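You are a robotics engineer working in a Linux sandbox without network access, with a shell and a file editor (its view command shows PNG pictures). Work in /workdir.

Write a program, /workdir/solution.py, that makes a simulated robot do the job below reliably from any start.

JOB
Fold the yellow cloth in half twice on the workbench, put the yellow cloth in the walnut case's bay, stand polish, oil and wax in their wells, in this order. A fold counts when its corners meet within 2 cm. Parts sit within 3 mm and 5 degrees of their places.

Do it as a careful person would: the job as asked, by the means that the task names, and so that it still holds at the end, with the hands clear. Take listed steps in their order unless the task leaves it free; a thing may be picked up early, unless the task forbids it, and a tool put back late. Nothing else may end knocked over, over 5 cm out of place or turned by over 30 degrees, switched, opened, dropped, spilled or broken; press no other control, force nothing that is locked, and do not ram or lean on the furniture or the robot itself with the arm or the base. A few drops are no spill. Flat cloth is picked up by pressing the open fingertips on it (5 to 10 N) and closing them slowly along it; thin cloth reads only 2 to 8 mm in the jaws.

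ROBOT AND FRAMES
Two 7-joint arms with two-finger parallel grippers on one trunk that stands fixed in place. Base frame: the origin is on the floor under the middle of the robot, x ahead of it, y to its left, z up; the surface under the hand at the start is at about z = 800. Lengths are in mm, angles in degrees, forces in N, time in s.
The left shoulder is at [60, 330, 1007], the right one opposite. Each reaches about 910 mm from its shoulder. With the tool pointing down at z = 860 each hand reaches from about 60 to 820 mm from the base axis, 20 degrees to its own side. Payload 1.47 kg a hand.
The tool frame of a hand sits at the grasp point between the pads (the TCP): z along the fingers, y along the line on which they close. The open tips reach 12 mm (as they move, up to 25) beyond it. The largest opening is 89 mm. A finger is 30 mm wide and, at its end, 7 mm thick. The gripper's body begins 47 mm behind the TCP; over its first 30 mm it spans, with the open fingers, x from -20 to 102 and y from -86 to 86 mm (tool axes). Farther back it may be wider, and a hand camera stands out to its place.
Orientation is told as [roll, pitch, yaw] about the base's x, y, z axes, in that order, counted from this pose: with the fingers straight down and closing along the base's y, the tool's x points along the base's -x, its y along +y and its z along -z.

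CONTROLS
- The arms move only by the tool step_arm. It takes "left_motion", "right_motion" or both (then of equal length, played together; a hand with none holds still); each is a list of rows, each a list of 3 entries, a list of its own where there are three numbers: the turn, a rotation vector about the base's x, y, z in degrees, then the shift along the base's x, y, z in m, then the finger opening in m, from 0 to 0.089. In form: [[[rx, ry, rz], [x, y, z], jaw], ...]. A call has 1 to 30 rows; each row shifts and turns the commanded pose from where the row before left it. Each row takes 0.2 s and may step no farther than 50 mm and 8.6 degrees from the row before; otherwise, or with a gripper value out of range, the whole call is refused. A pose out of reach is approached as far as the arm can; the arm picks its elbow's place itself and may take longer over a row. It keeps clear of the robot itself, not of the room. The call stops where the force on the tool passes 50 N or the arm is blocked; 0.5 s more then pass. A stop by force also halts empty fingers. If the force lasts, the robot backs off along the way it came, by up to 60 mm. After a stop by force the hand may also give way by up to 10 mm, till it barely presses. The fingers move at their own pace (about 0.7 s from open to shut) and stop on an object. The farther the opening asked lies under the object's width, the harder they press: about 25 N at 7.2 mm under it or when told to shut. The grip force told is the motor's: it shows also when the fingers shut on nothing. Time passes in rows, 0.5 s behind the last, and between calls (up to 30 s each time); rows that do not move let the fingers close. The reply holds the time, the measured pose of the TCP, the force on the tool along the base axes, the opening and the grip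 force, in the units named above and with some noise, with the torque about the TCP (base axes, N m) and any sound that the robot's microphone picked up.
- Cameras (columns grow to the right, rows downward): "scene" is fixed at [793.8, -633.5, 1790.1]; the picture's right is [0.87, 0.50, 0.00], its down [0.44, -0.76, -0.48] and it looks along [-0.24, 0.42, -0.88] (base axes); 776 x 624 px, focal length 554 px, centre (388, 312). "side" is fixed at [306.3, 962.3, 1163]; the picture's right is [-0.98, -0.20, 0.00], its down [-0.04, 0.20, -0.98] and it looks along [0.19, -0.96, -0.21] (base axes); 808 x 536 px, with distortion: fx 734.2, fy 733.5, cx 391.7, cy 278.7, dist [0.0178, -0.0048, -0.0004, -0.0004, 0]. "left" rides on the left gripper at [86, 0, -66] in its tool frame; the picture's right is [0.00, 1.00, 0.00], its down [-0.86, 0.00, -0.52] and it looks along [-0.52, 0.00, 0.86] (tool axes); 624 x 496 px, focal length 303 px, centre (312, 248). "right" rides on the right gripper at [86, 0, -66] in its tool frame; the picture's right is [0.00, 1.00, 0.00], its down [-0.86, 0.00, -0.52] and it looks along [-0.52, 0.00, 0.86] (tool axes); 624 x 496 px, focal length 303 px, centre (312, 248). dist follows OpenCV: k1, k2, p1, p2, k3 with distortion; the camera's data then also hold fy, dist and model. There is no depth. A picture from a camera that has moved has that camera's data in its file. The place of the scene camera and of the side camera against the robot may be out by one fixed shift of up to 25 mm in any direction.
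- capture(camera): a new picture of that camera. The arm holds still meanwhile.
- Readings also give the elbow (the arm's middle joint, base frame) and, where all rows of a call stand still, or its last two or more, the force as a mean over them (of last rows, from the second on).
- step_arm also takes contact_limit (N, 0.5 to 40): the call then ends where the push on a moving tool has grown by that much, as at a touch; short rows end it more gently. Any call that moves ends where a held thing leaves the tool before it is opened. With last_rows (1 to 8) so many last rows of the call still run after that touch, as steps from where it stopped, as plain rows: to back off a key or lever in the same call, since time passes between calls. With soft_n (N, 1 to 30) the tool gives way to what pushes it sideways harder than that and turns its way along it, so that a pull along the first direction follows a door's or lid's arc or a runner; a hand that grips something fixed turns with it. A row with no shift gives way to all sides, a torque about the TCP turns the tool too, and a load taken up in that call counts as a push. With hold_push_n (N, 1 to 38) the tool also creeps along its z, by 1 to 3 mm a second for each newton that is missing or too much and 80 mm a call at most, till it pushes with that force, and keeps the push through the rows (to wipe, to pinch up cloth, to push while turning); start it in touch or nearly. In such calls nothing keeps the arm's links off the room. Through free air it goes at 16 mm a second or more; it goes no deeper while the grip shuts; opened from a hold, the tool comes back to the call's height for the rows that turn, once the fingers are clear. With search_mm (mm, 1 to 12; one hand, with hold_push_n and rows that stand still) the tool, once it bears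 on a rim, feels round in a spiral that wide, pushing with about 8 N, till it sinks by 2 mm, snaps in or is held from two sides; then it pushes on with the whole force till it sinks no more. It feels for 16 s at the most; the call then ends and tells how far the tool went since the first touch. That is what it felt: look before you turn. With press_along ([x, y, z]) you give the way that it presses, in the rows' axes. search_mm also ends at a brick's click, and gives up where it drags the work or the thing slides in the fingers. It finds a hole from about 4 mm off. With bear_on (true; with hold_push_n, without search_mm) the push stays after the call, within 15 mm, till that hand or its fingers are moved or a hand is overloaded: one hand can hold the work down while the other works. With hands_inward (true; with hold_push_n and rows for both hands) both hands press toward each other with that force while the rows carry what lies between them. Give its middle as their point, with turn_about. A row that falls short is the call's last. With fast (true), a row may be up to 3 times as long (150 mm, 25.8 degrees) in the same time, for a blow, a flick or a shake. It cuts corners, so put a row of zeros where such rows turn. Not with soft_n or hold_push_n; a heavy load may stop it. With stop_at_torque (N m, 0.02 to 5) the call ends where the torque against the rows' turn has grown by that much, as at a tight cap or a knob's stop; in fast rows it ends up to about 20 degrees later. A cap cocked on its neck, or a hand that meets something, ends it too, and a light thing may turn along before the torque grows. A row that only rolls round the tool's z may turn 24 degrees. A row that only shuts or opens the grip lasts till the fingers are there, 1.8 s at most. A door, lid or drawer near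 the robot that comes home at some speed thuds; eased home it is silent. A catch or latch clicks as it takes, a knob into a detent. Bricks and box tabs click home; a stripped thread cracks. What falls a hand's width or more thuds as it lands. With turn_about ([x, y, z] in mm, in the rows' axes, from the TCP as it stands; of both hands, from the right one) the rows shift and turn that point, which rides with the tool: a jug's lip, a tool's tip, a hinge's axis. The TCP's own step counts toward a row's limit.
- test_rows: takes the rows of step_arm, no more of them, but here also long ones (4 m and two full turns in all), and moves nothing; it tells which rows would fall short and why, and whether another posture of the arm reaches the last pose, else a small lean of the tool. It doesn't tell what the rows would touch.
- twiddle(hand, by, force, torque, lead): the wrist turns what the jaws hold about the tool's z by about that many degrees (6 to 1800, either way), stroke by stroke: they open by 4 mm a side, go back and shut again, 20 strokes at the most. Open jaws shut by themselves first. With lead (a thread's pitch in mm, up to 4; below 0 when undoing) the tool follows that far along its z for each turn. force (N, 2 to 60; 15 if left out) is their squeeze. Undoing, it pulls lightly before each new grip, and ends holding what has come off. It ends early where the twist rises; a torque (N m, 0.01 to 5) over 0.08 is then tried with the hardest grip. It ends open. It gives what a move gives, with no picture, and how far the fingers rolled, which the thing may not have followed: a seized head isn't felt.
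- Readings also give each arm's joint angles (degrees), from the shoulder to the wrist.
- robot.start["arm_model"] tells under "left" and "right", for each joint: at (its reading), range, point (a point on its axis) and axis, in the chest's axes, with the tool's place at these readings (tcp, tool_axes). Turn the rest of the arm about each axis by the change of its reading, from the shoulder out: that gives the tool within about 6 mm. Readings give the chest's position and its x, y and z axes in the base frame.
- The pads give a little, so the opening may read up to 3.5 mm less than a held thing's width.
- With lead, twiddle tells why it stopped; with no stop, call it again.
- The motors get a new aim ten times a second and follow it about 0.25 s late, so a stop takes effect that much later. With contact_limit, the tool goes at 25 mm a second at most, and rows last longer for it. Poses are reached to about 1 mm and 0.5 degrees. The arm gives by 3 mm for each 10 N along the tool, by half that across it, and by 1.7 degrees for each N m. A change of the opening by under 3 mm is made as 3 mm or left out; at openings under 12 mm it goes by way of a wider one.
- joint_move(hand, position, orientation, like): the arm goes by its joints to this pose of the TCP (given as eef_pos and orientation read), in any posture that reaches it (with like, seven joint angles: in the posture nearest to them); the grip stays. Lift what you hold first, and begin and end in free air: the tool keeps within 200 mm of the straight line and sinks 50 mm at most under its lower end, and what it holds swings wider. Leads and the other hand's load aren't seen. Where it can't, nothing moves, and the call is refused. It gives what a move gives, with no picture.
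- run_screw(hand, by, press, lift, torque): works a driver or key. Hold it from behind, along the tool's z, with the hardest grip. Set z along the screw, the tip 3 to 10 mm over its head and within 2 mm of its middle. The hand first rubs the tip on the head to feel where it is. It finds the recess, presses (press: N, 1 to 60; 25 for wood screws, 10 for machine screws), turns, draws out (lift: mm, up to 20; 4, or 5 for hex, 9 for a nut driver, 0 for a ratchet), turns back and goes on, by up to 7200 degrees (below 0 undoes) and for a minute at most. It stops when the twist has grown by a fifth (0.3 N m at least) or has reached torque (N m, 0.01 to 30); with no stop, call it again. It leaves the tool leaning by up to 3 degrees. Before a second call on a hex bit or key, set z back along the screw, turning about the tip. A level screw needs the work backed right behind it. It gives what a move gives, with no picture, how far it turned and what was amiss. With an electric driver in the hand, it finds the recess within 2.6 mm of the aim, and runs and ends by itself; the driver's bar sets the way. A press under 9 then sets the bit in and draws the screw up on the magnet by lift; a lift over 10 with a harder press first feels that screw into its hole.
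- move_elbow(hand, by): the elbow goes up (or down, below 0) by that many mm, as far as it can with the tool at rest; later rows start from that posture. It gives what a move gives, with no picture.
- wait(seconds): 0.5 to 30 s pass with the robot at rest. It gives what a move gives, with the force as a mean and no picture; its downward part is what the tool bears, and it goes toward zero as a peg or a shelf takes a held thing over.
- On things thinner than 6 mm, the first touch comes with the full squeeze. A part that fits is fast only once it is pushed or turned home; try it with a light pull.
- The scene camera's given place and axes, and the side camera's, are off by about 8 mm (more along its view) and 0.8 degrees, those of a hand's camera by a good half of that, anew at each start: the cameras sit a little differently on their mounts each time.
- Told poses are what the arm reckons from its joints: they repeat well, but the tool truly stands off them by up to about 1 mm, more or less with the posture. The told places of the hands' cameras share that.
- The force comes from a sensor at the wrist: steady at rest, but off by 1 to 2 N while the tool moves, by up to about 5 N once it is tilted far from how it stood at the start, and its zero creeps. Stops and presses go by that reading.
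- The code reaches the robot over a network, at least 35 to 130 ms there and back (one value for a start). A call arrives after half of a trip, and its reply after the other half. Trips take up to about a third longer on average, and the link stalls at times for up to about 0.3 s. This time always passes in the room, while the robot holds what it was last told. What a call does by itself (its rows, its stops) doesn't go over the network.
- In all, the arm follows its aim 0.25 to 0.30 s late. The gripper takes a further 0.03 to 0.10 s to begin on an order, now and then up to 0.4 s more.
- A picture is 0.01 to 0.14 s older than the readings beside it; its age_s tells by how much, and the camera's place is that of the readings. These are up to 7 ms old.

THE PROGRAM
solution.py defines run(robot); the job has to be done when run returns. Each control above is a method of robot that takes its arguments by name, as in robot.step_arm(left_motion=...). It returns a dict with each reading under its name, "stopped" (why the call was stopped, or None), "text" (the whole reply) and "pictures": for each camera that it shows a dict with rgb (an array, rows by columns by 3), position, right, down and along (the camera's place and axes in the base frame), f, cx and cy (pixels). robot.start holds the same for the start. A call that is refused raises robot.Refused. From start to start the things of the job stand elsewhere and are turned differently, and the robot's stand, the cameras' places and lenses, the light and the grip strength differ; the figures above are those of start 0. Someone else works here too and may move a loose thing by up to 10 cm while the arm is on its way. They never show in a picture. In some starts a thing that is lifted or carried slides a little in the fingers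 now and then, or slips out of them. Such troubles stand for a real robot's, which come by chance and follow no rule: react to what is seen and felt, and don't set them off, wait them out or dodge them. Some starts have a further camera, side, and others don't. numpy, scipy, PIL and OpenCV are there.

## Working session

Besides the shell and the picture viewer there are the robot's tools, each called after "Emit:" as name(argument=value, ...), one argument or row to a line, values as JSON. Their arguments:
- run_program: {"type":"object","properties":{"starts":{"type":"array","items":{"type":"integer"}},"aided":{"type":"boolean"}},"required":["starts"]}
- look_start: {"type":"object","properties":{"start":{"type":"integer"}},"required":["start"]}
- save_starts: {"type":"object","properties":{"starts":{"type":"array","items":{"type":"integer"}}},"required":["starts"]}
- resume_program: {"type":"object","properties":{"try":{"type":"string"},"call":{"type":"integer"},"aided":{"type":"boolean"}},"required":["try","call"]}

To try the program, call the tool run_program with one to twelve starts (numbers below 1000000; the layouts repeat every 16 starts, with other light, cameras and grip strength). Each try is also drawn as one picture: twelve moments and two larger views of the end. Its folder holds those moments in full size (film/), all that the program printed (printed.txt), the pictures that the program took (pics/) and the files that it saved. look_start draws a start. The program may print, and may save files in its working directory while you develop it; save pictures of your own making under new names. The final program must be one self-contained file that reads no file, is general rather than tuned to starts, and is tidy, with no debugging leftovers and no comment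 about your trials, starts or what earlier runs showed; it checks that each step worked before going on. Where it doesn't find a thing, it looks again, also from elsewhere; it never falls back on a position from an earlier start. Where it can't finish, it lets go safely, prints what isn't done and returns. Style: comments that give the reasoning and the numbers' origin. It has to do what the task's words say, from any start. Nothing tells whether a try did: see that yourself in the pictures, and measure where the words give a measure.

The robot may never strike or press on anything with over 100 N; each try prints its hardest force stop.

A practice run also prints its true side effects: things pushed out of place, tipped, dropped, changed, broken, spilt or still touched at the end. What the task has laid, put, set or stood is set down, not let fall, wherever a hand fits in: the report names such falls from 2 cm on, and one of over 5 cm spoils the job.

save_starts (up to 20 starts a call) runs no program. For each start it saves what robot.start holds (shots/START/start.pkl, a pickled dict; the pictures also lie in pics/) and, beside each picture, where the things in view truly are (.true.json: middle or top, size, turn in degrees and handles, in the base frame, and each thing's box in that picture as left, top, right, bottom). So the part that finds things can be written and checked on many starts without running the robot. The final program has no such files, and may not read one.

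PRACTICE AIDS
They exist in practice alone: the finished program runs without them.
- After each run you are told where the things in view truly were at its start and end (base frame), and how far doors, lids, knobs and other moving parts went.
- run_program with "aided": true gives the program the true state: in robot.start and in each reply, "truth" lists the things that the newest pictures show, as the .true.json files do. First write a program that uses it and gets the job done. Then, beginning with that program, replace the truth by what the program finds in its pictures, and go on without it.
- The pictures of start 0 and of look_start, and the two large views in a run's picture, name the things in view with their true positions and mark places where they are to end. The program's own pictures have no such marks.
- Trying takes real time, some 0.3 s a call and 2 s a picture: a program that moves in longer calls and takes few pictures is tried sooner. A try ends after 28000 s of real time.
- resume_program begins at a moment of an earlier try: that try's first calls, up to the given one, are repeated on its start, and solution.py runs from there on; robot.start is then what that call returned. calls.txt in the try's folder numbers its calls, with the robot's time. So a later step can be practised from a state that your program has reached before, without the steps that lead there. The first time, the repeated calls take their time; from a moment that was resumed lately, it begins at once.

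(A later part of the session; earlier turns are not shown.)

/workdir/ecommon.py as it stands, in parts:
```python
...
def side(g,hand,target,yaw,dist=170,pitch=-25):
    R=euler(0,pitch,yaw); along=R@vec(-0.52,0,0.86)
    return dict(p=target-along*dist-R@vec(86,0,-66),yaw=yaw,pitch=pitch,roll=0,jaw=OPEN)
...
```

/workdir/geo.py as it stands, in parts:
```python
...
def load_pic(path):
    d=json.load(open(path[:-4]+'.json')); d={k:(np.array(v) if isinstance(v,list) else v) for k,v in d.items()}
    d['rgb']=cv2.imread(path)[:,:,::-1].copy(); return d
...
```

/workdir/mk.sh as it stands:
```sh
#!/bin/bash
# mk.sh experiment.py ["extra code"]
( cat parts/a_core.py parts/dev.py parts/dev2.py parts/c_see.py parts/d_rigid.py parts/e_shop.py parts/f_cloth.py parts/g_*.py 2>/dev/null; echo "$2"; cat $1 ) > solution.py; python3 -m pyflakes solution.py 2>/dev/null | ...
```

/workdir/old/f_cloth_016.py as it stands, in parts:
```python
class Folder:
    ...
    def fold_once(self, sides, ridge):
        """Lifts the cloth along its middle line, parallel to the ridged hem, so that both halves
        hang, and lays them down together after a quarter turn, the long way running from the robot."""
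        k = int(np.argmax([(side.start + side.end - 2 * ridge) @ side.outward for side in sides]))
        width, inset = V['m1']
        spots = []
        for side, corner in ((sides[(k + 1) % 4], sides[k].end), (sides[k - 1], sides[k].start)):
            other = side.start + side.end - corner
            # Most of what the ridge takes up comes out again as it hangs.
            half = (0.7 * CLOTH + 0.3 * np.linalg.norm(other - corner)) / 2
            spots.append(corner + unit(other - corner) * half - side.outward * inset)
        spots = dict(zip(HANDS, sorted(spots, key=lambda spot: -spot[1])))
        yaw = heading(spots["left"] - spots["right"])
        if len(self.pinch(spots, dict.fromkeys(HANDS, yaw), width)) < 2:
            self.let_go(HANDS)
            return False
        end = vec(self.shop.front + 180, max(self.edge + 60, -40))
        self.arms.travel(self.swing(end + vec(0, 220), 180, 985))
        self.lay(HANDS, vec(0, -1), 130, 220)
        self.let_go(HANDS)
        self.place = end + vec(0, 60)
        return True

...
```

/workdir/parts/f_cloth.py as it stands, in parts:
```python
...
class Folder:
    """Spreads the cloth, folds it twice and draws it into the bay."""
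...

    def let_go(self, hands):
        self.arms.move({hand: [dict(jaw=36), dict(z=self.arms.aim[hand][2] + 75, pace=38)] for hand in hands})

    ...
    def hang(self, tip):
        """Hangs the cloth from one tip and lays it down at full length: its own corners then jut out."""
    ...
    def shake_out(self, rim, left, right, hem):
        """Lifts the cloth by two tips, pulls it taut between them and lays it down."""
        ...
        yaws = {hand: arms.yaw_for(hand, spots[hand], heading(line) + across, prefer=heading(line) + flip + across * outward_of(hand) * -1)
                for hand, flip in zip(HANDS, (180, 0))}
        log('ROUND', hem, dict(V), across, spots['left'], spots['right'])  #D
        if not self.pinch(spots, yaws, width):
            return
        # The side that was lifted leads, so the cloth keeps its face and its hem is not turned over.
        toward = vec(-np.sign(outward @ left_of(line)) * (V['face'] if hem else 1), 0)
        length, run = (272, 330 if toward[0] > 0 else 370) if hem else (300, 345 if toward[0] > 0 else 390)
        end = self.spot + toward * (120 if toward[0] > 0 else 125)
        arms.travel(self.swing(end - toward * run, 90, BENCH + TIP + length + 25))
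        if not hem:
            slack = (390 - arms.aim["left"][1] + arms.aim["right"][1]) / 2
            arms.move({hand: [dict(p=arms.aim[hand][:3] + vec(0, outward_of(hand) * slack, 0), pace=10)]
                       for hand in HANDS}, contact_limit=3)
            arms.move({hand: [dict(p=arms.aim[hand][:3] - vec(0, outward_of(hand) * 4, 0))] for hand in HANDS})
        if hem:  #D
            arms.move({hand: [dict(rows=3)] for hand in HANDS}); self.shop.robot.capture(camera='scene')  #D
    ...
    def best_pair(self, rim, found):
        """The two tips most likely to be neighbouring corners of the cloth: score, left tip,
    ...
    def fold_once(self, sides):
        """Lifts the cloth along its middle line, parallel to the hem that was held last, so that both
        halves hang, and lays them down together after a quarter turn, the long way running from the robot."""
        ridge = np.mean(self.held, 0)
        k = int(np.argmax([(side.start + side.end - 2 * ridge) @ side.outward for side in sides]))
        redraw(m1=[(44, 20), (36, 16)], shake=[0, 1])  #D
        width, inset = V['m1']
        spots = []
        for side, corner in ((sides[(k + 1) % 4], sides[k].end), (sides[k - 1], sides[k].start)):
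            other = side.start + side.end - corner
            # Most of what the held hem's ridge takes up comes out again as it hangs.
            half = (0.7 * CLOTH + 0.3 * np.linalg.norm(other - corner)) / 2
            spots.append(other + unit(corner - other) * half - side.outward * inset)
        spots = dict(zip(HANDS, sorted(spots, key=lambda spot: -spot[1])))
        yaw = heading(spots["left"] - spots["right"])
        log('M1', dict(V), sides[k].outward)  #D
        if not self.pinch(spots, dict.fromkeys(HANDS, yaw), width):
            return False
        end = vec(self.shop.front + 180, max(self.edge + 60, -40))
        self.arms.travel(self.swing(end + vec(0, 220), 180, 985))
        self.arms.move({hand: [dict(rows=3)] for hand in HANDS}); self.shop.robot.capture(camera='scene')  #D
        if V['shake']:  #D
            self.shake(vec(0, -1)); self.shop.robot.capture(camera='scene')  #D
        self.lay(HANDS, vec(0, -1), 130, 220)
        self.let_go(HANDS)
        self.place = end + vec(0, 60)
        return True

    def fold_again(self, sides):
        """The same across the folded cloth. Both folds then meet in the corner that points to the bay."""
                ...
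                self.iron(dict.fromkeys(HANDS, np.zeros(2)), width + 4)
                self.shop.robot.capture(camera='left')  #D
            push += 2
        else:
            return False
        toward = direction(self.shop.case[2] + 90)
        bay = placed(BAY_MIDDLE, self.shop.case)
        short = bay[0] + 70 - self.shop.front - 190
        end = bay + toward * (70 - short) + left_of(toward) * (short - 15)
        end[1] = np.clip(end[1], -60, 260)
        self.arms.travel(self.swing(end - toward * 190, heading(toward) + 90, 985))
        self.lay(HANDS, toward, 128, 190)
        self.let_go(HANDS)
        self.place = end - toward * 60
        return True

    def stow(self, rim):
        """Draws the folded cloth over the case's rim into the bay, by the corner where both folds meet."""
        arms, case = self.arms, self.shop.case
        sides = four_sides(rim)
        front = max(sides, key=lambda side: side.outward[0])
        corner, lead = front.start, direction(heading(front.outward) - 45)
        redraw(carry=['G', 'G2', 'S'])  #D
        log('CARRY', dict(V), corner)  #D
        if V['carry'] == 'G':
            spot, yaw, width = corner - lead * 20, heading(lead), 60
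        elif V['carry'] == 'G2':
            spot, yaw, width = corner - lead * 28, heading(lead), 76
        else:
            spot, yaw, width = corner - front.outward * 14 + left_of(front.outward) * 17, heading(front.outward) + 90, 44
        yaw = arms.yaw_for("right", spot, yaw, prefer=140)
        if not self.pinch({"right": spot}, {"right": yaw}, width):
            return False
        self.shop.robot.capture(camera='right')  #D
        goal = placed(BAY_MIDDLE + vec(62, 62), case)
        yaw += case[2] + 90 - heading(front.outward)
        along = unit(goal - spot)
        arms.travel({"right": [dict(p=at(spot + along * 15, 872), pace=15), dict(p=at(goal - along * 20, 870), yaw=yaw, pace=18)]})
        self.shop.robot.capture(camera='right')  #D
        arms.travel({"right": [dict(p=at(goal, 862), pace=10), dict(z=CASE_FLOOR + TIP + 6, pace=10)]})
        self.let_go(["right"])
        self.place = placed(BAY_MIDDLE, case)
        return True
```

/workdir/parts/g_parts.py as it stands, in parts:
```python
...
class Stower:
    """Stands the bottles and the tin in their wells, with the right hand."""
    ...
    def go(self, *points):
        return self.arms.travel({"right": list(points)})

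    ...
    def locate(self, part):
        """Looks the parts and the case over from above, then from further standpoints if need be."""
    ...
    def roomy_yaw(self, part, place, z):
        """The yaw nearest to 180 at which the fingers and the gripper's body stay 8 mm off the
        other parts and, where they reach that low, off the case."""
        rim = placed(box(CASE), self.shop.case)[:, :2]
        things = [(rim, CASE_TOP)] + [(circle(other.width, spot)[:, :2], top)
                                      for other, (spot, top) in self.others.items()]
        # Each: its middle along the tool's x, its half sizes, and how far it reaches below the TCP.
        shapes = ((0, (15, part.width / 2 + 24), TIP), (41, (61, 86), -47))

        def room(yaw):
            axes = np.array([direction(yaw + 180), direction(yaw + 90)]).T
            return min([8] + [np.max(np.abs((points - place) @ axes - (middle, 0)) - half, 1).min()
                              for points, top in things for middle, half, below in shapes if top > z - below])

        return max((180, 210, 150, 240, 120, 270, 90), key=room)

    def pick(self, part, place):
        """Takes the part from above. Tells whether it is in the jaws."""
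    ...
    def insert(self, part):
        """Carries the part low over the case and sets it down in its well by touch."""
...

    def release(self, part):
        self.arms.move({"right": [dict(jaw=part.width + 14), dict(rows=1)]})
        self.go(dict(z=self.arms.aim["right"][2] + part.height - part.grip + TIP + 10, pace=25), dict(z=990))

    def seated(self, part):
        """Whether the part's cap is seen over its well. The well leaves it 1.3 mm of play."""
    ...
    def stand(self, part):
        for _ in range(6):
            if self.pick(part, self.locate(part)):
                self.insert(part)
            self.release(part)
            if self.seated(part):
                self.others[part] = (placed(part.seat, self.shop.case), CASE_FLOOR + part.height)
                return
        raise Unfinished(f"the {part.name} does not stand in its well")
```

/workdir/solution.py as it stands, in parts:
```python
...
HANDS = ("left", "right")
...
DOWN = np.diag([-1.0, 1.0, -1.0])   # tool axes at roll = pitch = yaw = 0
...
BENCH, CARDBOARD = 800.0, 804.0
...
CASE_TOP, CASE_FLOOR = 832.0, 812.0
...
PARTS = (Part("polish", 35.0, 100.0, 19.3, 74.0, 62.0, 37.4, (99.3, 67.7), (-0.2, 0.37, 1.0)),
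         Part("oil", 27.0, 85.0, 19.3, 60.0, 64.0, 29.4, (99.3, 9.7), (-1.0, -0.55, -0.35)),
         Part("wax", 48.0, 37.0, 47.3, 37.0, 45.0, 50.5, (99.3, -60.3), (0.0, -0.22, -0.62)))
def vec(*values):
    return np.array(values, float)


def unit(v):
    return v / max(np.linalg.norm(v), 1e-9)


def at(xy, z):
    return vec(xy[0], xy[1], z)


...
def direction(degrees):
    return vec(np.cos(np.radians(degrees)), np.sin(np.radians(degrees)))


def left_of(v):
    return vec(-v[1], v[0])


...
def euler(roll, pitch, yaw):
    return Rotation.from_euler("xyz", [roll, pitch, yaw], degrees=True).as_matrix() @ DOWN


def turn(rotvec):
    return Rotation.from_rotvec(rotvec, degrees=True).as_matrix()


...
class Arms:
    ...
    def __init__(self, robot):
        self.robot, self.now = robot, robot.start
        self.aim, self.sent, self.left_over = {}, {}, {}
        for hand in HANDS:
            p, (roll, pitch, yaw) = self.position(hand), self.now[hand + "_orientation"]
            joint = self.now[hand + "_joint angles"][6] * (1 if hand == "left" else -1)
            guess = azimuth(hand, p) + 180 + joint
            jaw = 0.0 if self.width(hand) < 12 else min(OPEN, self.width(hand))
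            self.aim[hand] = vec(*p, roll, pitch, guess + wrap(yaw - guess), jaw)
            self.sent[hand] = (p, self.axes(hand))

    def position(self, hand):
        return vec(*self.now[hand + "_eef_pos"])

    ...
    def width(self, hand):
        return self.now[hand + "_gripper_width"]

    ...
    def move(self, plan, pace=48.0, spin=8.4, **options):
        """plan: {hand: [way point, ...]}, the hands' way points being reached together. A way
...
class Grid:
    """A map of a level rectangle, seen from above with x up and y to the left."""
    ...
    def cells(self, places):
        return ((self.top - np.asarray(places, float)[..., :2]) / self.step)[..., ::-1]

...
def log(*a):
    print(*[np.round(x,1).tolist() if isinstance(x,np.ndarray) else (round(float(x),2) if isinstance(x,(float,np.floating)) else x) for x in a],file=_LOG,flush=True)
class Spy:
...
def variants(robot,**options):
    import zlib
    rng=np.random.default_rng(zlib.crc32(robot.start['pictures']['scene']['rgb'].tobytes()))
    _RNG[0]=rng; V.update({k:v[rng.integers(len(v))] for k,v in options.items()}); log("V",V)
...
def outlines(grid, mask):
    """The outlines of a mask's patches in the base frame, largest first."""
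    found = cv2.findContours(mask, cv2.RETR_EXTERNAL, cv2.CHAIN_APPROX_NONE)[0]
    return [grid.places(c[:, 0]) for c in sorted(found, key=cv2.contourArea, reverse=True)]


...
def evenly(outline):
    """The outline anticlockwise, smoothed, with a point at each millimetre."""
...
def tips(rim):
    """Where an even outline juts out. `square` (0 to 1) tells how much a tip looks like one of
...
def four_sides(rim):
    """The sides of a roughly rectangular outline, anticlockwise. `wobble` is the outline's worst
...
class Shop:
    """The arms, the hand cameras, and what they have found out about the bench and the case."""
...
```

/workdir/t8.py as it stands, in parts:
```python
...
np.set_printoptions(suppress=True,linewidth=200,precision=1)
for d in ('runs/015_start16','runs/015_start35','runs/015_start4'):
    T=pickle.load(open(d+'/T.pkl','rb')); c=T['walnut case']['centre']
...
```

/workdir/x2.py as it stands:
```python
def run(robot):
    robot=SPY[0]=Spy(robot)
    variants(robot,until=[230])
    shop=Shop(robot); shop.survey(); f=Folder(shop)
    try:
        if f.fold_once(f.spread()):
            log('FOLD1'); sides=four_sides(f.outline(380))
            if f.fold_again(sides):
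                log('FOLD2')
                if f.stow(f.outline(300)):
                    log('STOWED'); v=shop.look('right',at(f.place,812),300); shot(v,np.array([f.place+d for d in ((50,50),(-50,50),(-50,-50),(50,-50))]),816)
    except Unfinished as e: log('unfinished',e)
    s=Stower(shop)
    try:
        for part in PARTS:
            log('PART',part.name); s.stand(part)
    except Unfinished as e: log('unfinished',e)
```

```bash
cd /workdir && python3 - <<'E'
s=open('parts/f_cloth.py').read()
s=s.replace("spots.append(other + unit(corner - other) * half - side.outward * inset)","spots.append(corner + unit(other - corner) * half - side.outward * inset)")
s=s.replace("end = self.spot + toward * (120 if toward[0] > 0 else 125)","end = self.spot + toward * (125 if hem or toward[0] < 0 else 155)")
s=s.replace("""left_of(toward) * (short - 15)
        end[1] = np.clip(end[1], -60, 260)
""","""left_of(toward) * short
""")
s=s.replace("spot, yaw, prefer=140)","spot, yaw, prefer=300)").replace("vec(62, 62)","vec(58, 58)")
s=s.replace("""    def let_go(self, hands):
        self.arms.move({hand: [dict(jaw=36),""","""    def let_go(self, hands, jaw=36):
        self.arms.move({hand: [dict(jaw=jaw),""").replace("""        self.let_go(["right"])
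        self.place = placed""","""        self.let_go(["right"], 30)
        self.place = placed""")
open('parts/f_cloth.py','w').write(s)
s=open('parts/g_parts.py').read()
s=s.replace('''    def release(self, part):''','''    def put_back(self, part, place):
        self.go(dict(z=CASE_TOP + part.grip + 12, pace=20), dict(p=at(place, CASE_TOP + part.grip + 12), pace=25))
        self.arms.move({"right": [dict(z=BENCH + part.grip - 4, pace=4)]}, contact_limit=4)

    def release(self, part):''')
s=s.replace('''            if self.pick(part, self.locate(part)):
                self.insert(part)
''','''            place = self.locate(part)
            if self.pick(part, place) and not self.insert(part) and self.arms.width("right") > part.width - 6:
                self.put_back(part, place)
''')
open('parts/g_parts.py','w').write(s)
s=open('x2.py').read()
s=s.replace("""    except Unfinished as e: log('unfinished',e)
    s=""","""    except Exception as e:
        import traceback; log('unfinished',traceback.format_exc())
    s=""")
open('x2.py','w').write(s)
E
./mk.sh x2.py
cat > mock.py <<'E'
import pickle,glob,os,sys,numpy as np,geo
src=open('/workdir/solution.py').read(); os.makedirs('/tmp/mock',exist_ok=True)
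start=pickle.load(open(sorted(glob.glob('/workdir/shots/*/start.pkl'))[0],'rb'))
pic=geo.load_pic(sorted(glob.glob('/workdir/runs/015_start16/pics/*right.png'))[-1])
os.chdir('/tmp/mock'); exec(src)
class Mock:
    class Refused(Exception): pass
    def __init__(s):
        s.start=start; s.st={k:v for k,v in start.items() if k!='pictures'}; s.held=4.0
        s.P={h:[vec(*start[h+'_eef_pos']),euler(*start[h+'_orientation'])] for h in HANDS}
    def reply(s): return dict(s.st,stopped=None,text='')
    def step_arm(s,**kw):
        for h in HANDS:
            R=kw.get(h+'_motion',[]); assert len(R)<=30
            for t,d,j in R:
                k=3 if kw.get('fast') else 1
                assert np.linalg.norm(t)<=8.6*k and np.linalg.norm(d)<=0.05*k and 0<=j<=0.089,(t,d,j)
                s.P[h]=[s.P[h][0]+vec(*d)*1000,turn(t)@s.P[h][1]]; s.st[h+'_gripper_width']=round(max(j*1000,s.held),1)
            s.st[h+'_eef_pos']=s.P[h][0].round(1).tolist(); s.st[h+'_orientation']=Rotation.from_matrix(s.P[h][1]@DOWN).as_euler('xyz',degrees=True).round(1).tolist()
        s.st['time']+=0.2*max(len(kw.get(h+'_motion',[])) for h in HANDS)+0.5
        return s.reply()
    def wait(s,seconds): return s.reply()
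    def capture(s,camera): return dict(s.reply(),pictures={camera:pic})
def rect(c,a,b,ang=0):
    m=np.zeros((900,900),np.uint8); G=Grid(c,449.5); d=direction(ang); e=left_of(d)
    cv2.fillPoly(m,[G.cells([vec(*c)+d*a/2*i+e*b/2*j for i,j in ((1,1),(1,-1),(-1,-1),(-1,1))]).astype(np.int32)],1); return evenly(outlines(G,m)[0])
m=Mock(); robot=SPY[0]=Spy(m); variants(robot,until=[0])
shop=Shop(robot); shop.case=vec(558,-314,-92,1); shop.front=200; shop.mounts['right']=pickle.load(open('/workdir/v/calib.pkl','rb'))['runs/015_start16']
exec(open('/workdir/'+sys.argv[1]).read())
E
cat > m1.py <<'E'
f=Folder(shop); rim=rect(f.spot,289,289,5)
for i in range(14):
    sc,l,r,hem=f.best_pair(rim,tips(rim)); f.shake_out(rim,l,r,hem and i>1)
f.hang(tips(rim)[0])
f.shake_out(rim,l,r,hem)
for i in range(3):
    f.fold_once(four_sides(rim)); f.held=[vec(500,100),vec(500,-100)]
m.held=2; print(f.fold_again(four_sides(rect((380,0),289,147)))); m.held=4
print(f.fold_again(four_sides(rect((380,0),289,147))))
for i in range(5): f.stow(rect(f.place,147,147))
s=Stower(shop)
for p in PARTS:
    m.held=p.width-1.5; pl=s.locate(p); print(pl,s.pick(p,pl),s.insert(p)); s.put_back(p,pl); s.release(p); print(s.seated(p))
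E
python3 mock.py m1.py && tail -n 42 /tmp/mock/log.txt | head -30 | cut -c1-150; grep -A9 CARRY /tmp/mock/log.txt | head -12 | cut -c1-150
```

```text
False
True
[ 624.32071618 -511.73003847] True True
False
[ 548.98649602 -508.16987268] True True
False
[ 473.57051721 -505.46409724] True True
False
#340 t=495.4(0s) r[549.0, -508.2, 922.0] [0, 0, 180] F[0.0, 0.0, 0.0] w49.0 g0|  
#341 cap right
  close 1.0 [549.0, -508.2, -0.0, 1.0] [549.0, -508.2]
#342 t=498.1(0s) r[549.0, -508.2, 868.0] [0, 0, 180] F[0.0, 0.0, 0.0] w49.0 g0|  
#343 t=499.2(0s) r[549.0, -508.2, 868.0] [0, 0, 180] F[0.0, 0.0, 0.0] w25.5 g0|  
#344 t=501.1(0s) r[564.6, -413.6, 904.0] [0, 0, 180] F[0.0, 0.0, 0.0] w25.5 g0|  
#345 cap right
#346 t=504.0(0s) r[564.6, -413.6, 870.0] [0, 0, 180] F[0.0, 0.0, 0.0] w25.5 g0|  
#347 t=505.7(0s) r[549.0, -508.2, 908.0] [0, 0, 180] F[0.0, 0.0, 0.0] w25.5 g0|  
#348 t=508.6(0s) r[549.0, -508.2, 860.0] [0, 0, 180] F[0.0, 0.0, 0.0] w25.5 g0|  
#349 t=509.5(0s) r[549.0, -508.2, 860.0] [0, 0, 180] F[0.0, 0.0, 0.0] w41.0 g0|  
#350 t=511.0(0s) r[549.0, -508.2, 990.0] [0, 0, 180] F[0.0, 0.0, 0.0] w41.0 g0|  
#351 t=512.1(0s) l[330.0, 200.0, 1080.0] [0, 0, -92] F[0.0, 0.0, 0.0] w36.0 g0| r[501.7, -413.6, 1003.7] [0, 17, 180] F[0.0, 0.0, 0.0] w89.0 g0|  
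#352 cap right
  case 0.71 [558.8, -314.0, -92.3, 1.0]
  seated None [564.6, -413.6]
#353 t=513.0(0s) l[330.0, 200.0, 1080.0] [0, 0, -92] F[0.0, 0.0, 0.0] w46.5 g0| r[490.0, -463.9, 1063.7] [0, 17, 180] F[0.0, 0.0, 0.0] w89.0 g0|  
#354 cap right
  case 0.71 [558.8, -314.0, -92.3, 1.0]
  find wax 0.68 0.97 [473.6, -505.5, -0.0, 1.0]
#355 t=514.1(0s) l[330.0, 200.0, 1080.0] [0, 0, -92] F[0.0, 0.0, 0.0] w46.5 g0| r[410.6, -505.5, 962.7] [0, 17, 180] F[0.0, 0.0, 0.0] w89.0 g0|  
#356 cap right
  find wax 0.68 0.97 [473.6, -505.5, -0.0, 1.0]
#357 t=517.0(0s) r[473.6, -505.5, 874.0] [0, 0, -120] F[0.0, 0.0, 0.0] w70.0 g0|  
#358 cap right
  close 0.97 [473.6, -505.5, 0.0, 1.0] [473.6, -505.5]
#359 t=518.5(0s) r[473.6, -505.5, 849.0] [0, 0, -120] F[0.0, 0.0, 0.0] w70.0 g0|  
#360 t=519.6(0s) r[473.6, -505.5, 849.0] [0, 0, -120] F[0.0, 0.0, 0.0] w46.5 g0|  
#361 t=522.3(0s) r[494.7, -410.8, 885.0] [0, 0, 180] F[0.0, 0.0, 0.0] w46.5 g0|  
#362 cap right
CARRY {'until': 0, 'hem': 'PE', 'end': 'press', 'face': -1, 'shake': 1, 'm1': (44, 20), 'm2': (44, 13, 6), 'carry': 'G2'} [412.0, -100.3]
#269 t=418.8(0s) l[330.0, 293.0, 1080.0] [0, 0, -92] F[0.0, 0.0, 0.0] w36.0 g0| r[392.2, -80.4, 890.0] [0, 0, -45] F[0.0, 0.0, 0.0] w76.0 g0|  
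#270 t=419.7(0s) r[392.2, -80.4, 836.0] [0, 0, -45] F[0.0, 0.0, 0.0] w76.0 g0|  
#271 t=421.4(0s) r[392.2, -80.4, 836.0] [0, 0, -45] F[0.0, 0.0, 0.0] w76.0 g0|  
#272 t=422.3(0s) r[392.2, -80.4, 836.0] [0, 0, -45] F[0.0, 0.0, 0.0] w4.0 g0|  
#273 t=423.0(0s) r[392.2, -80.4, 845.6] [0, 0, -45] F[0.0, 0.0, 0.0] w4.0 g0|  
#274 cap right
#275 t=427.5(0s) r[602.1, -319.0, 870.0] [0, 0, -47] F[0.0, 0.0, 0.0] w4.0 g0|  
#276 cap right
#277 t=429.0(0s) r[615.3, -334.1, 843.0] [0, 0, -47] F[0.0, 0.0, 0.0] w4.0 g0|  
--
CARRY {'until': 0, 'hem': 'PE', 'end': 'press', 'face': -1, 'shake': 1, 'm1': (44, 20), 'm2': (44, 13, 6), 'carry': 'S'} [632.9, -347.5]
```

```bash
cd /workdir && sed -i 's/part.width \/ 2 + 24/part.width \/ 2 + 20/' parts/g_parts.py && ./mk.sh x2.py
```

```text
(no output)
```

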